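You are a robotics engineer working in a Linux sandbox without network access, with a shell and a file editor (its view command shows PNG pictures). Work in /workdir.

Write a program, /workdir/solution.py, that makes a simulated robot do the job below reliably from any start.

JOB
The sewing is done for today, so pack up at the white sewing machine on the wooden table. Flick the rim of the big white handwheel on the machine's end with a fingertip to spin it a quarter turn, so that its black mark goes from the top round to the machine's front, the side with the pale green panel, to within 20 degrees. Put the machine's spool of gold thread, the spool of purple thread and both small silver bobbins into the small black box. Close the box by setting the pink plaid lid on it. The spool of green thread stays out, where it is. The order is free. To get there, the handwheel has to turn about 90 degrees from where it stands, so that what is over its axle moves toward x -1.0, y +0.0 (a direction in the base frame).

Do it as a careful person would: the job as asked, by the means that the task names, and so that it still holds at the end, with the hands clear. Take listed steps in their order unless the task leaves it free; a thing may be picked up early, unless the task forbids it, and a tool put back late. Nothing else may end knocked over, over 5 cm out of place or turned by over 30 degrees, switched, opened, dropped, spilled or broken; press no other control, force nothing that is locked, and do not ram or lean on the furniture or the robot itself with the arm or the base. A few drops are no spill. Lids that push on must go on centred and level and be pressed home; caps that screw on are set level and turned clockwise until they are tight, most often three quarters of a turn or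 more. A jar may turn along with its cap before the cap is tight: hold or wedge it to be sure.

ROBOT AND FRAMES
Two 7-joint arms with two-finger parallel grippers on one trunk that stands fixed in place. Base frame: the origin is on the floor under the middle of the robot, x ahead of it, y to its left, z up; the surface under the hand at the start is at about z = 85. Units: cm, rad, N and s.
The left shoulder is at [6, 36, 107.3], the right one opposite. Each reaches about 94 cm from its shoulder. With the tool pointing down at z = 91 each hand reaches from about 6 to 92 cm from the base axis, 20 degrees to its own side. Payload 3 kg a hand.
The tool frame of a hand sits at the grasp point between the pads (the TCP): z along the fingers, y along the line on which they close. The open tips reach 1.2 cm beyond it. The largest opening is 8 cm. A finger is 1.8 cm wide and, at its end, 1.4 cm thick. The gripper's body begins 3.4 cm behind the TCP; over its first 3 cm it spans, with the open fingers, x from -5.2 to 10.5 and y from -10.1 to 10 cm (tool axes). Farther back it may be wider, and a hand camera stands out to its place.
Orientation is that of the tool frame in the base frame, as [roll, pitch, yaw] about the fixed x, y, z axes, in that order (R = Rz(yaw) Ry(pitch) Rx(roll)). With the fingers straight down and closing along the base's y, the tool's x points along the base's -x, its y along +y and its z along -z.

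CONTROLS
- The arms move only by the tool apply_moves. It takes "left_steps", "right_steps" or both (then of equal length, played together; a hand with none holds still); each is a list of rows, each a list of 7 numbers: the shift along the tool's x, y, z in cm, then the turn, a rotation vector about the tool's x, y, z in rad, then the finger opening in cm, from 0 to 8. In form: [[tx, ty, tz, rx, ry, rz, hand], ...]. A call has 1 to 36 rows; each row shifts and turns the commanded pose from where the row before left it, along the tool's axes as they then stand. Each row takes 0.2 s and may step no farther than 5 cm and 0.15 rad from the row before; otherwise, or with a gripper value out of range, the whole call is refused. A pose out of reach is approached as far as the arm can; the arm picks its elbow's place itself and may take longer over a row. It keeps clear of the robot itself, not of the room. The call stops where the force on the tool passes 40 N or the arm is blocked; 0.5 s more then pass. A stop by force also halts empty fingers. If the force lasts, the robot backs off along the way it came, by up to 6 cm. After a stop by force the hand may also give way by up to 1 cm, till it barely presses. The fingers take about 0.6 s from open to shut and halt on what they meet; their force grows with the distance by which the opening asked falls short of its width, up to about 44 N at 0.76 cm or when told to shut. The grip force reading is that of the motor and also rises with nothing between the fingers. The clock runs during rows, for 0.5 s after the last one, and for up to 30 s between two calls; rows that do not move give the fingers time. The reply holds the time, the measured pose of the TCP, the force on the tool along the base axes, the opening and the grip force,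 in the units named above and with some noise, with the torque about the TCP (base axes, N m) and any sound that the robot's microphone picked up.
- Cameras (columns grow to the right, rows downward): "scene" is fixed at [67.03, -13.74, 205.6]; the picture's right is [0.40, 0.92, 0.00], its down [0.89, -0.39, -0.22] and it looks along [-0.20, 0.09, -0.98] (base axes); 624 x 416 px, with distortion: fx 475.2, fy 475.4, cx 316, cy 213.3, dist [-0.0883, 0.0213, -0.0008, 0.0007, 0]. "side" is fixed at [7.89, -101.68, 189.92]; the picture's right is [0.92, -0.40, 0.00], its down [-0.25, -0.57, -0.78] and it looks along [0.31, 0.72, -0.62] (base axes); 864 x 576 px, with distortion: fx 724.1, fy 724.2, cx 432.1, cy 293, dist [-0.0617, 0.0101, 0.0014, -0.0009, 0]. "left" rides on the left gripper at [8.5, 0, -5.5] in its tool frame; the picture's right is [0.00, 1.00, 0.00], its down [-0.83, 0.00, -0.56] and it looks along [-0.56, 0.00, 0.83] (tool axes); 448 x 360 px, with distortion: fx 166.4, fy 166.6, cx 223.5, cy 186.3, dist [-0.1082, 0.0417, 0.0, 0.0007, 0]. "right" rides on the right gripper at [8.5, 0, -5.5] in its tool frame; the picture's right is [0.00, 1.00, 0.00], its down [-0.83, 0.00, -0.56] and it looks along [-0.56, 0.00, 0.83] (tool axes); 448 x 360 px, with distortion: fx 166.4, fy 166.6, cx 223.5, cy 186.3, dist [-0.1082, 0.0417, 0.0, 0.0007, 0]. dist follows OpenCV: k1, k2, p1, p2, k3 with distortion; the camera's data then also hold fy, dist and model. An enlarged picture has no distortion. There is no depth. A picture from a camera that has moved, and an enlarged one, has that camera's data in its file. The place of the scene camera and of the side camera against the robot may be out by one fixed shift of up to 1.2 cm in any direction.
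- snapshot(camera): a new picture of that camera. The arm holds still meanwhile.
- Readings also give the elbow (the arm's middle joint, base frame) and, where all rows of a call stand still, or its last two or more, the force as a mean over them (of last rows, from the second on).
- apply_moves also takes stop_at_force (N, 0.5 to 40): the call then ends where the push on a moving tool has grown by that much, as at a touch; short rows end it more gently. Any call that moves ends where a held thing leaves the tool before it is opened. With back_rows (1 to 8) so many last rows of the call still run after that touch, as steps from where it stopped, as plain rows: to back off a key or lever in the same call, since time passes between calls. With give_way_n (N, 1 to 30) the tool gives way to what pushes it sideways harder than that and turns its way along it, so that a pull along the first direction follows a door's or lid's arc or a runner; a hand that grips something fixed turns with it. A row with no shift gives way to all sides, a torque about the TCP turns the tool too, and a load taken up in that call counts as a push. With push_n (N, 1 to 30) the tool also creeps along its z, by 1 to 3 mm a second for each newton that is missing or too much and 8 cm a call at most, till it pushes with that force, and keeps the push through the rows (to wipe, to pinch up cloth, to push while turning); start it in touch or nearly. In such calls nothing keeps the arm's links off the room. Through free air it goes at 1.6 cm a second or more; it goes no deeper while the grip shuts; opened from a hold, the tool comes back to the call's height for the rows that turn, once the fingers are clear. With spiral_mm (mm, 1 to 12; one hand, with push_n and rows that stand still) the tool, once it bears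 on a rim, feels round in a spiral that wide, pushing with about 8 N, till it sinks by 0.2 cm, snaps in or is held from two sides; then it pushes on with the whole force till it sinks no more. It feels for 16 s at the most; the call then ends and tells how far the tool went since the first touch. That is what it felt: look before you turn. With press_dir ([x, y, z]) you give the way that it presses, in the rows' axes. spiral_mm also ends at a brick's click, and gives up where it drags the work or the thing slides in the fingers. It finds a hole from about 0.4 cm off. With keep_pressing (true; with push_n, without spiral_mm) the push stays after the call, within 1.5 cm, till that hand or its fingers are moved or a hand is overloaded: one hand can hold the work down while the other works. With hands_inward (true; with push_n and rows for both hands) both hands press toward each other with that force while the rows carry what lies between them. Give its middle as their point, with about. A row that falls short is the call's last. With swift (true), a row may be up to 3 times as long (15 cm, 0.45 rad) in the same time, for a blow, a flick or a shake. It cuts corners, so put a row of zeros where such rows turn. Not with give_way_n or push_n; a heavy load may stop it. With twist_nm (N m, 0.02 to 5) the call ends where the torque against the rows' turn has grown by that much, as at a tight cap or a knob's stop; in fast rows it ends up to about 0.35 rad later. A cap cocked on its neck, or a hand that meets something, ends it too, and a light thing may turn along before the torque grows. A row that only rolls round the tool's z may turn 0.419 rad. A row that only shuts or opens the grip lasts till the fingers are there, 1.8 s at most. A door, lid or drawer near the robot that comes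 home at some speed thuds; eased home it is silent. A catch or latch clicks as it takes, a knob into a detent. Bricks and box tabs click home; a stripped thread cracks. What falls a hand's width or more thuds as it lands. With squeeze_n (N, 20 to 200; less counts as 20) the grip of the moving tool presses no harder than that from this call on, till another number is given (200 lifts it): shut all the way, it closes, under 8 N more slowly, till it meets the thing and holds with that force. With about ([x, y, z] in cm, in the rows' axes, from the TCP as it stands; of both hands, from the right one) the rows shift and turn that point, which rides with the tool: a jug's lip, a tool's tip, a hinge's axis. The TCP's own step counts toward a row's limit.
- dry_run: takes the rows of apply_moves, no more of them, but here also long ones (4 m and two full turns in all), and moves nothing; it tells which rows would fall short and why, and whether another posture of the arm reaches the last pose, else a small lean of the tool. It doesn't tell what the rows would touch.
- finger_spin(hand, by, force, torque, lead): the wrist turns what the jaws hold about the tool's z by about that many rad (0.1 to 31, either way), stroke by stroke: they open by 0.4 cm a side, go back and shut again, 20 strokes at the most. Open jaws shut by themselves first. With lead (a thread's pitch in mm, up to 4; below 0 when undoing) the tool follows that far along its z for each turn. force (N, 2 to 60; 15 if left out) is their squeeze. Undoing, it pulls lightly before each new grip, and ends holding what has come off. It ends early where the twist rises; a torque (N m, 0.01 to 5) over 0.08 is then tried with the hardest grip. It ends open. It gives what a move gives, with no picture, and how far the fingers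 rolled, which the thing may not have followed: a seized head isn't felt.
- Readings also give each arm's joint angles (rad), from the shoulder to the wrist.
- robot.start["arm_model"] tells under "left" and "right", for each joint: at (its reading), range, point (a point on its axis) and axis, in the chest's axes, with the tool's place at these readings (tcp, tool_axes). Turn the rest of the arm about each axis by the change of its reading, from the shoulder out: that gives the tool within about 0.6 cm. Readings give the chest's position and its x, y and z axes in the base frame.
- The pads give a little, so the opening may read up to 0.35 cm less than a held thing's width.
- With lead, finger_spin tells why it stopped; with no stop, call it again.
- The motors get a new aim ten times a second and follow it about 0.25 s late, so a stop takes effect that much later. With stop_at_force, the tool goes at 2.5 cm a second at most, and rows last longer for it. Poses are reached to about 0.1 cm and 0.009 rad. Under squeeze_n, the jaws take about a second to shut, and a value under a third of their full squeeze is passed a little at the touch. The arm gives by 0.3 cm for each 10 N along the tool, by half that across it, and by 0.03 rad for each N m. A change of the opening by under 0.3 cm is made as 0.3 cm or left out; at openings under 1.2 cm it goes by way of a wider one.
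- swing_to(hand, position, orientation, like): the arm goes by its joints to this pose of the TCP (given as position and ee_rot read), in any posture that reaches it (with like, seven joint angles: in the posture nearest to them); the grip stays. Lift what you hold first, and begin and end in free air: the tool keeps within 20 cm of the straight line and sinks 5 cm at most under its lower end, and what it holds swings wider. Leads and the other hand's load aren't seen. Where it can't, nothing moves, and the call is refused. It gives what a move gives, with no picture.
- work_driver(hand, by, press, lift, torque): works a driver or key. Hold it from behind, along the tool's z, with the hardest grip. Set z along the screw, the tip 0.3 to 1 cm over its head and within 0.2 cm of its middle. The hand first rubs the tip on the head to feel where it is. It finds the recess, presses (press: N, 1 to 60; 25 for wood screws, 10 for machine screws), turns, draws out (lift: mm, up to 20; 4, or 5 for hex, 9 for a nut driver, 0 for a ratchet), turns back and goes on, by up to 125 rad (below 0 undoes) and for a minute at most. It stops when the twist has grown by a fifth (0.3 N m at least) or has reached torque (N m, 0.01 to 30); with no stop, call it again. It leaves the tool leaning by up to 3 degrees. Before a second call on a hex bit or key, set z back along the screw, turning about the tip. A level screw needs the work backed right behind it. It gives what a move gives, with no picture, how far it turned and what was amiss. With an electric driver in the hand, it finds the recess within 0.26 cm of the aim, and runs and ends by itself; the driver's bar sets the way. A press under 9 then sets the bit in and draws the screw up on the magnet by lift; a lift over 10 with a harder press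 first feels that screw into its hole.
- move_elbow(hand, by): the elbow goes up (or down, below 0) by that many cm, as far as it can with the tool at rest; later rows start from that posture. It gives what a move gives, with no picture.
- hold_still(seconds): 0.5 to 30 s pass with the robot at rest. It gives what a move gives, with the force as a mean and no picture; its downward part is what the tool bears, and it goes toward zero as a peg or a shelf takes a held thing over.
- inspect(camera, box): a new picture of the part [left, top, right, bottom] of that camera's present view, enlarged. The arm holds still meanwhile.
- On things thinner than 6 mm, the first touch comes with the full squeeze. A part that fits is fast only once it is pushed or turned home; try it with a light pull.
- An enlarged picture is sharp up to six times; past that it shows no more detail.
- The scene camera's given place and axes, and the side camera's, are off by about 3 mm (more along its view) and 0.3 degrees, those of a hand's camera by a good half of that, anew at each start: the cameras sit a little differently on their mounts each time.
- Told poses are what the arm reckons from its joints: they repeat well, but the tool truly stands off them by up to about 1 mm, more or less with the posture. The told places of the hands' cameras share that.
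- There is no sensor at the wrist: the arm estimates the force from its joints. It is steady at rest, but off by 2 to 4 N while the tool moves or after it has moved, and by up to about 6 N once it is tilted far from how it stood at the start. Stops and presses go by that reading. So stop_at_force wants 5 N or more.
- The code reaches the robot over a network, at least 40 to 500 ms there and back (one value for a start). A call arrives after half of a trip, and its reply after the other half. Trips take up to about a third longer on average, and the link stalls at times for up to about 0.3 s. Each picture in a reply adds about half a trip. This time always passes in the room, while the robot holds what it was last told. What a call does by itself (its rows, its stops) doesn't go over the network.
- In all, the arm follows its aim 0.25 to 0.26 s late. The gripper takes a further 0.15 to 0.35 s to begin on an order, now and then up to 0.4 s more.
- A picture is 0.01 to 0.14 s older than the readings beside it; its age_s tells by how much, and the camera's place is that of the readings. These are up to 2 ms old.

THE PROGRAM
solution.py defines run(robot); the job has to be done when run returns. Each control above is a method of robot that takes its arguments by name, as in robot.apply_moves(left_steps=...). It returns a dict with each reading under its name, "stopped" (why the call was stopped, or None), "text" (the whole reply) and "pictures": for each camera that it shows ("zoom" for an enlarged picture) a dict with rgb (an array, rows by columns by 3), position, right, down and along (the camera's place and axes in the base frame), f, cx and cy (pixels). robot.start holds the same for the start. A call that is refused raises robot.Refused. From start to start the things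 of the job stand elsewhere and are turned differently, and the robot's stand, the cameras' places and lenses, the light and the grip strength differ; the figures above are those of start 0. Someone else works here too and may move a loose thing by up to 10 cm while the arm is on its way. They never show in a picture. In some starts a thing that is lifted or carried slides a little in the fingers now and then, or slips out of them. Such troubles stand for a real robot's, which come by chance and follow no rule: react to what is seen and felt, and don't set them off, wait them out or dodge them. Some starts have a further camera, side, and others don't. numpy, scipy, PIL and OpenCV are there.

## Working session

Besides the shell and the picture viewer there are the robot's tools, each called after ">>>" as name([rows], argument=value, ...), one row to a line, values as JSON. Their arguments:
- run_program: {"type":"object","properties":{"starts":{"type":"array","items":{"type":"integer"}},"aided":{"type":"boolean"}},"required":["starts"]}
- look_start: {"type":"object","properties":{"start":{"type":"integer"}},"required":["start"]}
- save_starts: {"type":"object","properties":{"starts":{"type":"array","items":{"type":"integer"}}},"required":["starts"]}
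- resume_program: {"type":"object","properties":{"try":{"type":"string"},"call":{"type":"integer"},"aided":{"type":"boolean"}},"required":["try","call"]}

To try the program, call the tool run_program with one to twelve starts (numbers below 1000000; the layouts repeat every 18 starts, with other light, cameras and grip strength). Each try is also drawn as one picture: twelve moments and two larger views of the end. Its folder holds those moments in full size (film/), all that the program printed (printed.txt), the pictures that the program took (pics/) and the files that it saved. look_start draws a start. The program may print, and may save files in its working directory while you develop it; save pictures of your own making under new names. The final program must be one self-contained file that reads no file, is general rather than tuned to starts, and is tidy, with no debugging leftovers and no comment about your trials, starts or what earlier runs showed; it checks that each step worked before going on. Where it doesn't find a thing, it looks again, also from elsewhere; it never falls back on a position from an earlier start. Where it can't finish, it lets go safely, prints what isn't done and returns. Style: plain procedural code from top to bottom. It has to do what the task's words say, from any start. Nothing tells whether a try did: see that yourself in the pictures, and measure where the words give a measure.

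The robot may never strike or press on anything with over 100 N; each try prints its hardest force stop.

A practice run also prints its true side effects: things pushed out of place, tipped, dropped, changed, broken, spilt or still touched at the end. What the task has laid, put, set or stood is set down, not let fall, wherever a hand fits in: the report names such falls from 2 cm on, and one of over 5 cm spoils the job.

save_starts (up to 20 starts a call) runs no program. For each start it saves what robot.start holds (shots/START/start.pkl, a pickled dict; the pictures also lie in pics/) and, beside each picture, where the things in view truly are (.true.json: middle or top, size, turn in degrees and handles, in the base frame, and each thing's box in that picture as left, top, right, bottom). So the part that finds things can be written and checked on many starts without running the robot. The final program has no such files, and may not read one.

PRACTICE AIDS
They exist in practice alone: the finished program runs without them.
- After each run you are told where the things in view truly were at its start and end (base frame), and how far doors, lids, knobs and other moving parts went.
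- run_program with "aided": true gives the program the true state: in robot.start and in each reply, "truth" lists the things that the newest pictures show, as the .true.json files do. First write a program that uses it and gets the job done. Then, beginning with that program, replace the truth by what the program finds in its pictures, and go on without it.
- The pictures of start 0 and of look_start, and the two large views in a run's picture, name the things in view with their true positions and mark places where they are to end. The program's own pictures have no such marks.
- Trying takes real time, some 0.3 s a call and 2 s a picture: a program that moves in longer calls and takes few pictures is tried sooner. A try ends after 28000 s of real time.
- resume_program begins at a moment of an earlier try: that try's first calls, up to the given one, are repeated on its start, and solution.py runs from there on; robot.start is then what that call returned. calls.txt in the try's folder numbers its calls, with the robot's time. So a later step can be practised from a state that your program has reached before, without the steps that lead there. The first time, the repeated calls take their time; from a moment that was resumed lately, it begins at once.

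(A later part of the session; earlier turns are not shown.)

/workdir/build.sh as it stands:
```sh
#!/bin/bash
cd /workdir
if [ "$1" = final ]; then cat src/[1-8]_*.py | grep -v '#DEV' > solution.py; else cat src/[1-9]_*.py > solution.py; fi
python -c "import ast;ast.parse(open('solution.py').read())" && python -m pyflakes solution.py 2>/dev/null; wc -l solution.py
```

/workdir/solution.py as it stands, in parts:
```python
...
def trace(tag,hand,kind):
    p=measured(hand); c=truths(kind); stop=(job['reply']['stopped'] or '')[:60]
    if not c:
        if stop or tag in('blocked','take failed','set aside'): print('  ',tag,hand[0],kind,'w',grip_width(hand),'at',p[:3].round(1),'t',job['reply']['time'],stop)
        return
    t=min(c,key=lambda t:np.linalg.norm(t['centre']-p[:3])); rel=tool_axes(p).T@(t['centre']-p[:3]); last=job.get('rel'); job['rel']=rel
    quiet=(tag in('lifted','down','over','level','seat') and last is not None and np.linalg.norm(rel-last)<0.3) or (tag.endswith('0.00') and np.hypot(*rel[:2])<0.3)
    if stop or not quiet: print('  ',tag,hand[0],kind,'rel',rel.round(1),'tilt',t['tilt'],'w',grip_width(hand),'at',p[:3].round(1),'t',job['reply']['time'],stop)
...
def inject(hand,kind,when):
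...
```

>>> run_program(starts=[210,212,214,216,219,203,209,205], aided=true)

```text
start 210: the program ran to its end; ended at 29 s after 25 calls; force stops 0; side effects: none; picture: runs/038_start210/film.png
truly, at the start (base frame, cm): handwheel middle [69.0, 6.9, 109.0], turned to -0.0 degrees (shut 0.0, open 360.0); bobbin middle [50.1, 12.7, 85.6], turned -96.0 degrees; black pin box middle [27.2, -9.4, 87.6], turned -22.0 degrees; bobbin middle [43.2, 5.5, 85.6], turned -18.0 degrees; gold topstitching thread middle [71.5, 15.0, 116.6], turned -90.0 degrees; thread spool middle [38.4, -32.5, 87.1], turned -95.0 degrees; plaid box lid middle [27.8, 4.1, 86.2], turned 7.0 degrees; stitch dial middle [58.5, 16.7, 107.2], turned to -40.0 degrees (shut -40.0, open 40.0)
truly, at the end (base frame, cm): handwheel middle [69.0, 6.9, 109.0], turned to 89.6 degrees (shut 0.0, open 360.0); bobbin middle [50.1, 12.7, 85.6], turned -96.0 degrees; black pin box middle [27.2, -9.4, 87.6], turned -22.0 degrees; bobbin middle [43.2, 5.5, 85.6], turned -18.0 degrees; gold topstitching thread middle [71.5, 15.0, 116.6], turned -90.0 degrees; thread spool middle [38.4, -32.5, 87.1], turned -95.0 degrees; plaid box lid middle [27.8, 4.1, 86.2], turned 7.0 degrees; stitch dial middle [58.5, 16.7, 107.2], turned to -40.0 degrees (shut -40.0, open 40.0); linen square middle [65.3, -12.3, 86.7], its own corners [[50.5, 2.2, 86.7], [50.1, -24.0, 87.4], [78.4, -25.5, 86.7], [79.1, 0.6, 87.1]], 100% lying open; felt pressing board middle [65.0, -12.0, 85.8], turned -90.0 degrees; sewing machine middle [67.9, 27.4, 102.2], turned -90.0 degrees; iron heat dial middle [100.0, -4.5, 93.5], turned to 0.0 degrees (shut 0.0, open 270.0); presser foot lever middle [62.0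, 34.9, 103.2], turned to 0.0 degrees (shut 0.0, open 45.0); iron middle [100.0, -3.0, 93.2], turned -90.0 degrees; silicone iron rest middle [100.0, -3.0, 85.3], turned -90.0 degrees
truly, parts that move: handwheel turns from 0 (shut) to 360 (open) degrees: -0 at the start, -0 to 89.6 on the way, 89.6 at the end; stitch dial turns from -40 (shut) to 40 (open) degrees: -40 at the start, -40 to -40 on the way, -40 at the end; iron heat dial turns from 0 (shut) to 270 (open) degrees: 0 at the start, 0 to 0 on the way, 0 at the end; presser foot lever turns from 0 (shut) to 45 (open) degrees: 0 at the start, 0 to 0 on the way, 0 at the end; presser foot slides from 0 (shut) to 10 (open) mm: 0 at the start, 0 to 0 on the way, 0 at the end
   wheel -3 (6) score 0.32 moved [0.5 0.3 0.1] err [0.01 0.13 0.06] -0.0
   wheel 68 (6) score 0.31 moved [-0. -0. -0.] err [-0.01  0.13  0.04] 68.4
   wheel 92 (6) score 0.32 moved [ 0.  0. -0.] err [-0.    0.13  0.03] 89.6
Not done: both bobbins into the box; the gold and the purple spool into the box; the lid onto the box.
t 28.9 []

start 212: the program ran to its end; ended at 42 s after 31 calls; force stops 0; side effects: none; picture: runs/038_start212/film.png
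truly, at the start (base frame, cm): handwheel middle [69.0, -3.1, 109.0], turned to -0.0 degrees (shut 0.0, open 360.0); bobbin middle [41.5, -4.8, 85.6], turned -17.0 degrees; black pin box middle [23.2, 1.8, 87.6], turned 143.0 degrees; bobbin middle [55.9, 29.3, 85.6], turned 23.0 degrees; gold topstitching thread middle [71.5, 5.0, 116.6], turned -90.0 degrees; thread spool middle [24.0, -7.2, 87.1], turned -177.0 degrees; plaid box lid middle [30.1, 15.2, 86.2], turned 56.0 degrees; stitch dial middle [58.5, 6.7, 107.2], turned to -40.0 degrees (shut -40.0, open 40.0); presser foot lever middle [62.0, 24.9, 103.2], turned to 0.0 degrees (shut 0.0, open 45.0)
truly, at the end (base frame, cm): handwheel middle [69.0, -3.1, 109.0], turned to 87.2 degrees (shut 0.0, open 360.0); bobbin middle [41.5, -4.8, 85.6], turned -17.0 degrees; black pin box middle [23.2, 1.8, 87.6], turned 143.0 degrees; bobbin middle [55.9, 29.3, 85.6], turned 23.0 degrees; gold topstitching thread middle [71.5, 5.0, 116.6], turned -90.0 degrees; thread spool middle [24.0, -7.2, 87.1], turned -177.0 degrees; plaid box lid middle [30.1, 15.2, 86.2], turned 56.0 degrees; stitch dial middle [58.5, 6.7, 107.2], turned to -40.0 degrees (shut -40.0, open 40.0); linen square middle [65.3, -22.3, 86.7], its own corners [[50.5, -7.8, 86.7], [50.1, -34.0, 87.4], [78.4, -35.5, 86.7], [79.1, -9.4, 87.1]], 100% lying open; felt pressing board middle [65.0, -22.0, 85.8], turned -90.0 degrees; sewing machine middle [67.9, 17.4, 102.2], turned -90.0 degrees; iron heat dial middle [100.0, -14.5, 93.5], turned to 0.0 degrees (shut 0.0, open 270.0); presser foot lever middle [62.0, 24.9, 103.2], turned to 0.0 degrees (shut 0.0, open 45.0); iron middle [100.0, -13.0, 93.2], turned -90.0 degrees; silicone iron rest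 middle [100.0, -13.0, 85.3], turned -90.0 degrees
truly, parts that move: handwheel turns from 0 (shut) to 360 (open) degrees: -0 at the start, -0 to 87.2 on the way, 87.2 at the end; stitch dial turns from -40 (shut) to 40 (open) degrees: -40 at the start, -40 to -40 on the way, -40 at the end; presser foot lever turns from 0 (shut) to 45 (open) degrees: 0 at the start, 0 to 0 on the way, 0 at the end; start and stop key slides from 0 (shut) to 2 (open) mm: -0 at the start, -0 to -0 on the way, -0 at the end; iron heat dial turns from 0 (shut) to 270 (open) degrees: 0 at the start, 0 to 0 on the way, 0 at the end
   wheel -2 (7) score 0.41 moved [-0.1  0.1 -0. ] err [-0.01  0.11 -0.04] -0.0
   wheel 62 (7) score 0.41 moved [-0.  -0.1  0. ] err [-0.02  0.05 -0.04] 62.2
   wheel 70 (6) score 0.42 moved [-0.   0.1 -0. ] err [-0.02  0.12 -0.05] 70.5
   wheel 88 (6) score 0.41 moved [-0. -0. -0.] err [-0.03  0.07 -0.06] 87.2
Not done: both bobbins into the box; the gold and the purple spool into the box; the lid onto the box.
t 41.3 []

start 214: the program ran to its end; ended at 30 s after 25 calls; force stops 0; side effects: none; picture: runs/038_start214/film.png
truly, at the start (base frame, cm): handwheel middle [69.0, 1.9, 109.0], turned to -0.0 degrees (shut 0.0, open 360.0); bobbin middle [55.6, 31.3, 85.6], turned 42.0 degrees; black pin box middle [22.9, -3.1, 87.6], turned -93.0 degrees; bobbin middle [34.5, 0.5, 85.6], turned 138.0 degrees; gold topstitching thread middle [71.5, 10.0, 116.6], turned -90.0 degrees; thread spool middle [44.7, -32.2, 87.1], turned 159.0 degrees; plaid box lid middle [29.8, 13.1, 86.2], turned -146.0 degrees; stitch dial middle [58.5, 11.7, 107.2], turned to -40.0 degrees (shut -40.0, open 40.0); presser foot lever middle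 [62.0, 29.9, 103.2], turned to 0.0 degrees (shut 0.0, open 45.0)
truly, at the end (base frame, cm): handwheel middle [69.0, 1.9, 109.0], turned to 88.4 degrees (shut 0.0, open 360.0); bobbin middle [55.6, 31.3, 85.6], turned 42.0 degrees; black pin box middle [22.9, -3.1, 87.6], turned -93.0 degrees; bobbin middle [34.5, 0.5, 85.6], turned 138.0 degrees; gold topstitching thread middle [71.5, 10.0, 116.6], turned -90.0 degrees; thread spool middle [44.7, -32.2, 87.1], turned 159.0 degrees; plaid box lid middle [29.8, 13.1, 86.2], turned -146.0 degrees; stitch dial middle [58.5, 11.7, 107.2], turned to -40.0 degrees (shut -40.0, open 40.0); linen square middle [65.3, -17.3, 86.7], its own corners [[50.5, -2.8, 86.7], [50.1, -29.0, 87.4], [78.4, -30.5, 86.7], [79.1, -4.4, 87.1]], 100% lying open; felt pressing board middle [65.0, -17.0, 85.8], turned -90.0 degrees; sewing machine middle [67.9, 22.4, 102.2], turned -90.0 degrees; sewing machine power key middle [59.3, 14.5, 92.5], slid to -0.0 (shut 0.0, open 0.2); iron heat dial middle [100.0, -9.5, 93.5], turned to 0.0 degrees (shut 0.0, open 270.0); presser foot lever middle [62.0, 29.9, 103.2], turned to 0.0 degrees (shut 0.0, open 45.0); iron middle [100.0, -8.0, 93.2], turned -90.0 degrees; silicone iron rest middle [100.0, -8.0, 85.3], turned -90.0 degrees
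truly, parts that move: handwheel turns from 0 (shut) to 360 (open) degrees: -0 at the start, -0 to 88.4 on the way, 88.4 at the end; stitch dial turns from -40 (shut) to 40 (open) degrees: -40 at the start, -40 to -40 on the way, -40 at the end; presser foot lever turns from 0 (shut) to 45 (open) degrees: 0 at the start, 0 to 0 on the way, 0 at the end; start and stop key slides from 0 (shut) to 2 (open) mm: -0 at the start, -0 to -0 on the way, -0 at the end; sewing machine power key slides from 0 (shut) to 2 (open) mm: -0 at the start, -0 to -0 on the way, -0 at the end; iron heat dial turns from 0 (shut) to 270 (open) degrees: 0 at the start, 0 to 0 on the way, 0 at the end
   wheel -3 (6) score 0.37 moved [ 0.1  0.3 -0. ] err [-0.01  0.1  -0.05] -0.0
   wheel 75 (6) score 0.36 moved [-0. -0.  0.] err [-0.03  0.1  -0.03] 74.4
   wheel 90 (6) score 0.38 moved [-0.  0. -0.] err [-0.05  0.11 -0.06] 88.4
Not done: both bobbins into the box; the gold and the purple spool into the box; the lid onto the box.
t 29.5 []

start 216: the program ran to its end; ended at 27 s after 25 calls; force stops 0; side effects: none; picture: runs/038_start216/film.png
truly, at the start (base frame, cm): handwheel middle [79.0, 1.9, 109.0], turned to -0.0 degrees (shut 0.0, open 360.0); bobbin middle [65.6, 31.3, 85.6], turned 40.0 degrees; black pin box middle [35.5, -3.4, 87.6], turned 7.0 degrees; bobbin middle [51.9, 14.0, 85.6], turned 64.0 degrees; gold topstitching thread middle [81.5, 10.0, 116.6], turned -90.0 degrees; thread spool middle [49.5, -40.4, 87.1], turned 118.0 degrees; plaid box lid middle [42.1, 10.9, 86.2], turned 122.0 degrees; stitch dial middle [68.5, 11.7, 107.2], turned to -40.0 degrees (shut -40.0, open 40.0)
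truly, at the end (base frame, cm): handwheel middle [79.0, 1.9, 109.0], turned to 84.1 degrees (shut 0.0, open 360.0); bobbin middle [65.6, 31.3, 85.6], turned 40.0 degrees; black pin box middle [35.5, -3.4, 87.6], turned 7.0 degrees; bobbin middle [51.9, 14.0, 85.6], turned 64.0 degrees; gold topstitching thread middle [81.5, 10.0, 116.6], turned -90.0 degrees; thread spool middle [49.5, -40.4, 87.1], turned 118.0 degrees; plaid box lid middle [42.1, 10.9, 86.2], turned 122.0 degrees; stitch dial middle [68.5, 11.7, 107.2], turned to -40.0 degrees (shut -40.0, open 40.0); linen square middle [75.3, -17.3, 86.7], its own corners [[60.5, -2.8, 86.7], [60.1, -29.0, 87.4], [88.4, -30.5, 86.7], [89.1, -4.4, 87.1]], 100% lying open; felt pressing board middle [75.0, -17.0, 85.8], turned -90.0 degrees; sewing machine middle [77.9, 22.4, 102.2], turned -90.0 degrees; iron heat dial middle [110.0, -9.5, 93.5], turned to 0.0 degrees (shut 0.0, open 270.0); presser foot lever middle [72.0, 29.9, 103.2], turned to 0.0 degrees (shut 0.0, open 45.0); iron middle [110.0, -8.0, 93.2], turned -90.0 degrees; silicone iron rest middle [110.0, -8.0, 85.3], turned -90.0 degrees
truly, parts that move: handwheel turns from 0 (shut) to 360 (open) degrees: -0 at the start, -0 to 84.1 on the way, 84.1 at the end; stitch dial turns from -40 (shut) to 40 (open) degrees: -40 at the start, -40 to -40 on the way, -40 at the end; iron heat dial turns from 0 (shut) to 270 (open) degrees: 0 at the start, 0 to 0 on the way, 0 at the end; presser foot lever turns from 0 (shut) to 45 (open) degrees: 0 at the start, 0 to 0 on the way, 0 at the end
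   wheel -3 (8) score 0.42 moved [-0.1  0.3 -0. ] err [ 0.01  0.17 -0.02] -0.0
   wheel 72 (7) score 0.43 moved [ 0. -0. -0.] err [ 0.01  0.16 -0.04] 71.4
   wheel 85 (7) score 0.43 moved [-0.  0. -0.] err [ 0.01  0.16 -0.05] 84.1
Not done: both bobbins into the box; the gold and the purple spool into the box; the lid onto the box.
t 27.1 []

start 219: the program ran to its end; ended at 36 s after 28 calls; force stops 0; side effects: none; picture: runs/038_start219/film.png
truly, at the start (base frame, cm): handwheel middle [69.0, -3.1, 109.0], turned to -0.0 degrees (shut 0.0, open 360.0); bobbin middle [51.9, 2.5, 85.6], turned 18.0 degrees; black pin box middle [36.0, -6.3, 87.6], turned 115.0 degrees; bobbin middle [45.0, -2.4, 85.6], turned 76.0 degrees; gold topstitching thread middle [71.5, 5.0, 116.6], turned -90.0 degrees; thread spool middle [27.4, -8.1, 87.1], turned -52.0 degrees; plaid box lid middle [24.8, 8.1, 86.2], turned 165.0 degrees; stitch dial middle [58.5, 6.7, 107.2], turned to -40.0 degrees (shut -40.0, open 40.0)
truly, at the end (base frame, cm): handwheel middle [69.0, -3.1, 109.0], turned to 83.8 degrees (shut 0.0, open 360.0); bobbin middle [51.9, 2.5, 85.6], turned 18.0 degrees; black pin box middle [36.0, -6.3, 87.6], turned 115.0 degrees; bobbin middle [45.0, -2.4, 85.6], turned 76.0 degrees; gold topstitching thread middle [71.5, 5.0, 116.6], turned -90.0 degrees; thread spool middle [27.4, -8.1, 87.1], turned -52.0 degrees; plaid box lid middle [24.8, 8.1, 86.2], turned 165.0 degrees; stitch dial middle [58.5, 6.7, 107.2], turned to -40.0 degrees (shut -40.0, open 40.0); linen square middle [65.3, -22.3, 86.7], its own corners [[50.5, -7.8, 86.7], [50.1, -34.0, 87.4], [78.4, -35.5, 86.7], [79.1, -9.4, 87.1]], 100% lying open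; felt pressing board middle [65.0, -22.0, 85.8], turned -90.0 degrees; sewing machine middle [67.9, 17.4, 102.2], turned -90.0 degrees; iron heat dial middle [100.0, -14.5, 93.5], turned to 0.0 degrees (shut 0.0, open 270.0); presser foot lever middle [62.0, 24.9, 103.2], turned to 0.0 degrees (shut 0.0, open 45.0); iron middle [100.0, -13.0, 93.2], turned -90.0 degrees; silicone iron rest middle [100.0, -13.0, 85.3], turned -90.0 degrees
truly, parts that move: handwheel turns from 0 (shut) to 360 (open) degrees: -0 at the start, -0 to 83.8 on the way, 83.8 at the end; stitch dial turns from -40 (shut) to 40 (open) degrees: -40 at the start, -40 to -40 on the way, -40 at the end; presser foot lever turns from 0 (shut) to 45 (open) degrees: 0 at the start, 0 to 0 on the way, 0 at the end; start and stop key slides from 0 (shut) to 2 (open) mm: -0 at the start, -0 to -0 on the way, -0 at the end; iron heat dial turns from 0 (shut) to 270 (open) degrees: 0 at the start, 0 to 0 on the way, 0 at the end
   wheel -2 (7) score 0.41 moved [ 0.2 -0.1  0. ] err [0.02 0.07 0.01] -0.0
   wheel 68 (6) score 0.44 moved [-0.  0.  0.] err [0.   0.09 0.02] 68.4
   wheel 85 (7) score 0.45 moved [-0. -0. -0.] err [-0.01  0.06 -0.01] 83.8
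Not done: both bobbins into the box; the gold and the purple spool into the box; the lid onto the box.
t 35.5 []

start 203: the program ran to its end; ended at 27 s after 25 calls; force stops 0; side effects: none; picture: runs/038_start203/film.png
truly, at the start (base frame, cm): handwheel middle [69.0, 6.9, 109.0], turned to -0.0 degrees (shut 0.0, open 360.0); bobbin middle [27.9, 19.7, 85.6], turned -94.0 degrees; black pin box middle [22.0, -5.4, 87.6], turned -95.0 degrees; bobbin middle [55.3, 12.2, 85.6], turned 40.0 degrees; gold topstitching thread middle [71.5, 15.0, 116.6], turned -90.0 degrees; thread spool middle [39.5, -4.7, 87.1], turned -160.0 degrees; plaid box lid middle [38.1, 12.6, 86.2], turned 171.0 degrees; stitch dial middle [58.5, 16.7, 107.2], turned to -40.0 degrees (shut -40.0, open 40.0); presser foot lever middle [62.0, 34.9, 103.2], turned to 0.0 degrees (shut 0.0, open 45.0)
truly, at the end (base frame, cm): handwheel middle [69.0, 6.9, 109.0], turned to 79.1 degrees (shut 0.0, open 360.0); bobbin middle [27.9, 19.7, 85.6], turned -94.0 degrees; black pin box middle [22.0, -5.4, 87.6], turned -95.0 degrees; bobbin middle [55.3, 12.2, 85.6], turned 40.0 degrees; gold topstitching thread middle [71.5, 15.0, 116.6], turned -90.0 degrees; thread spool middle [39.5, -4.7, 87.1], turned -160.0 degrees; plaid box lid middle [38.1, 12.6, 86.2], turned 171.0 degrees; stitch dial middle [58.5, 16.7, 107.2], turned to -40.0 degrees (shut -40.0, open 40.0); linen square middle [65.3, -12.3, 86.7], its own corners [[50.5, 2.2, 86.7], [50.1, -24.0, 87.4], [78.4, -25.5, 86.7], [79.1, 0.6, 87.1]], 100% lying open; felt pressing board middle [65.0, -12.0, 85.8], turned -90.0 degrees; sewing machine middle [67.9, 27.4, 102.2], turned -90.0 degrees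; iron heat dial middle [100.0, -4.5, 93.5], turned to 0.0 degrees (shut 0.0, open 270.0); presser foot lever middle [62.0, 34.9, 103.2], turned to 0.0 degrees (shut 0.0, open 45.0); iron middle [100.0, -3.0, 93.2], turned -90.0 degrees; silicone iron rest middle [100.0, -3.0, 85.3], turned -90.0 degrees
truly, parts that move: handwheel turns from 0 (shut) to 360 (open) degrees: -0 at the start, -0 to 79.1 on the way, 79.1 at the end; stitch dial turns from -40 (shut) to 40 (open) degrees: -40 at the start, -40 to -40 on the way, -40 at the end; presser foot lever turns from 0 (shut) to 45 (open) degrees: 0 at the start, 0 to 0 on the way, 0 at the end; iron heat dial turns from 0 (shut) to 270 (open) degrees: 0 at the start, 0 to 0 on the way, 0 at the end; presser foot slides from 0 (shut) to 10 (open) mm: 0 at the start, 0 to 0 on the way, 0 at the end
   wheel -3 (8) score 0.43 moved [-0.1  0.1  0. ] err [-0.06  0.18  0.05] -0.0
   wheel 63 (7) score 0.42 moved [-0. -0. -0.] err [-0.1   0.18  0.04] 63.2
   wheel 80 (7) score 0.44 moved [ 0. -0. -0.] err [-0.07  0.16 -0.  ] 79.1
Not done: both bobbins into the box; the gold and the purple spool into the box; the lid onto the box.
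t 27.1 []

start 209: the program ran to its end; ended at 48 s after 31 calls; force stops 0; side effects: none; picture: runs/038_start209/film.png
truly, at the start (base frame, cm): handwheel middle [74.0, 6.9, 109.0], turned to -0.0 degrees (shut 0.0, open 360.0); bobbin middle [36.0, 24.0, 85.6], turned 38.0 degrees; black pin box middle [40.3, -8.8, 87.6], turned -72.0 degrees; bobbin middle [40.6, 23.4, 85.6], turned 105.0 degrees; gold topstitching thread middle [76.5, 15.0, 116.6], turned -90.0 degrees; thread spool middle [31.9, -19.8, 87.1], turned -143.0 degrees; plaid box lid middle [27.2, 2.1, 86.2], turned 9.0 degrees
truly, at the end (base frame, cm): handwheel middle [74.0, 6.9, 109.0], turned to 86.9 degrees (shut 0.0, open 360.0); bobbin middle [36.0, 24.0, 85.6], turned 38.0 degrees; black pin box middle [40.3, -8.8, 87.6], turned -72.0 degrees; bobbin middle [40.6, 23.4, 85.6], turned 105.0 degrees; gold topstitching thread middle [76.5, 15.0, 116.6], turned -90.0 degrees; thread spool middle [31.9, -19.8, 87.1], turned -143.0 degrees; plaid box lid middle [27.2, 2.1, 86.2], turned 9.0 degrees; stitch dial middle [63.5, 16.7, 107.2], turned to -40.0 degrees (shut -40.0, open 40.0); linen square middle [70.3, -12.3, 86.7], its own corners [[55.5, 2.2, 86.7], [55.1, -24.0, 87.4], [83.4, -25.5, 86.7], [84.1, 0.6, 87.1]], 100% lying open; felt pressing board middle [70.0, -12.0, 85.8], turned -90.0 degrees; sewing machine middle [72.9, 27.4, 102.2], turned -90.0 degrees; iron heat dial middle [105.0, -4.5, 93.5], turned to 0.0 degrees (shut 0.0, open 270.0); presser foot lever middle [67.0, 34.9, 103.2], turned to 0.0 degrees (shut 0.0, open 45.0); iron middle [105.0, -3.0, 93.2], turned -90.0 degrees; silicone iron rest middle [105.0, -3.0, 85.3],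 turned -90.0 degrees
truly, parts that move: handwheel turns from 0 (shut) to 360 (open) degrees: -0 at the start, -0 to 86.9 on the way, 86.9 at the end; stitch dial turns from -40 (shut) to 40 (open) degrees: -40 at the start, -40 to -40 on the way, -40 at the end; iron heat dial turns from 0 (shut) to 270 (open) degrees: 0 at the start, 0 to 0 on the way, 0 at the end; presser foot lever turns from 0 (shut) to 45 (open) degrees: 0 at the start, 0 to 0 on the way, 0 at the end
   wheel -3 (7) score 0.41 moved [ 0.6  0.1 -0. ] err [ 0.02  0.03 -0.02] -0.0
   wheel 65 (7) score 0.43 moved [-0.  0.  0.] err [-0.01  0.03 -0.02] 65.4
   wheel 76 (6) score 0.42 moved [ 0. -0. -0.] err [-0.    0.03 -0.03] 76.2
   wheel 88 (6) score 0.43 moved [-0. -0. -0.] err [-0.02  0.03 -0.03] 86.9
Not done: both bobbins into the box; the gold and the purple spool into the box; the lid onto the box.
t 47.6 []

start 205: the program ran to its end; ended at 32 s after 25 calls; force stops 0; side effects: none; picture: runs/038_start205/film.png
truly, at the start (base frame, cm): handwheel middle [84.0, 6.9, 109.0], turned to -0.0 degrees (shut 0.0, open 360.0); bobbin middle [54.8, 13.3, 85.6], turned -164.0 degrees; black pin box middle [40.0, -5.6, 87.6], turned -20.0 degrees; bobbin middle [69.5, 34.0, 85.6], turned -39.0 degrees; gold topstitching thread middle [86.5, 15.0, 116.6], turned -90.0 degrees; thread spool middle [52.0, -34.1, 87.1], turned -67.0 degrees; plaid box lid middle [38.8, 11.7, 86.2], turned -116.0 degrees
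truly, at the end (base frame, cm): handwheel middle [84.0, 6.9, 109.0], turned to 87.9 degrees (shut 0.0, open 360.0); bobbin middle [54.8, 13.3, 85.6], turned -164.0 degrees; black pin box middle [40.0, -5.6, 87.6], turned -20.0 degrees; bobbin middle [69.5, 34.0, 85.6], turned -39.0 degrees; gold topstitching thread middle [86.5, 15.0, 116.6], turned -90.0 degrees; thread spool middle [52.0, -34.1, 87.1], turned -67.0 degrees; plaid box lid middle [38.8, 11.7, 86.2], turned -116.0 degrees; stitch dial middle [73.5, 16.7, 107.2], turned to -40.0 degrees (shut -40.0, open 40.0); linen square middle [80.3, -12.3, 86.7], its own corners [[65.5, 2.2, 86.7], [65.1, -24.0, 87.4], [93.4, -25.5, 86.7], [94.1, 0.6, 87.1]], 100% lying open; felt pressing board middle [80.0, -12.0, 85.8], turned -90.0 degrees; sewing machine middle [82.9, 27.4, 102.2], turned -90.0 degrees; iron heat dial middle [115.0, -4.5, 93.5], turned to 0.0 degrees (shut 0.0, open 270.0); iron middle [115.0, -3.0, 93.2], turned -90.0 degrees; presser foot lever middle [77.0, 34.9, 103.2], turned to 0.0 degrees (shut 0.0, open 45.0); silicone iron rest middle [115.0, -3.0, 85.3], turned -90.0 degrees
truly, parts that move: handwheel turns from 0 (shut) to 360 (open) degrees: -0 at the start, -0 to 87.9 on the way, 87.9 at the end; stitch dial turns from -40 (shut) to 40 (open) degrees: -40 at the start, -40 to -40 on the way, -40 at the end; iron heat dial turns from 0 (shut) to 270 (open) degrees: 0 at the start, 0 to 0 on the way, 0 at the end; presser foot lever turns from 0 (shut) to 45 (open) degrees: 0 at the start, 0 to 0 on the way, 0 at the end
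   wheel -2 (7) score 0.47 moved [-0.4 -0.1 -0. ] err [ 0.08  0.02 -0.02] -0.0
   wheel 68 (6) score 0.47 moved [-0.  0. -0.] err [ 0.05  0.04 -0.06] 68.5
   wheel 89 (7) score 0.46 moved [-0. -0. -0.] err [ 0.05  0.03 -0.06] 87.9
Not done: both bobbins into the box; the gold and the purple spool into the box; the lid onto the box.
t 31.7 []
```

```bash
cd /workdir; ./build.sh final; diff dev/final_v035.py solution.py; grep -c "DEV\|trace(\|inject(\|truth\|open(" solution.py; cp solution.py dev/final_v039.py
```

```text
1479 solution.py
949c949
<     ends, middle, clear = depth + 1.2 * bulge, depth - 0.22 * bulge, depth + bulge - 0.8
---
>     ends, middle, clear = depth + 1.2 * bulge, depth - 0.42 * bulge, depth + bulge - 0.8
0
```

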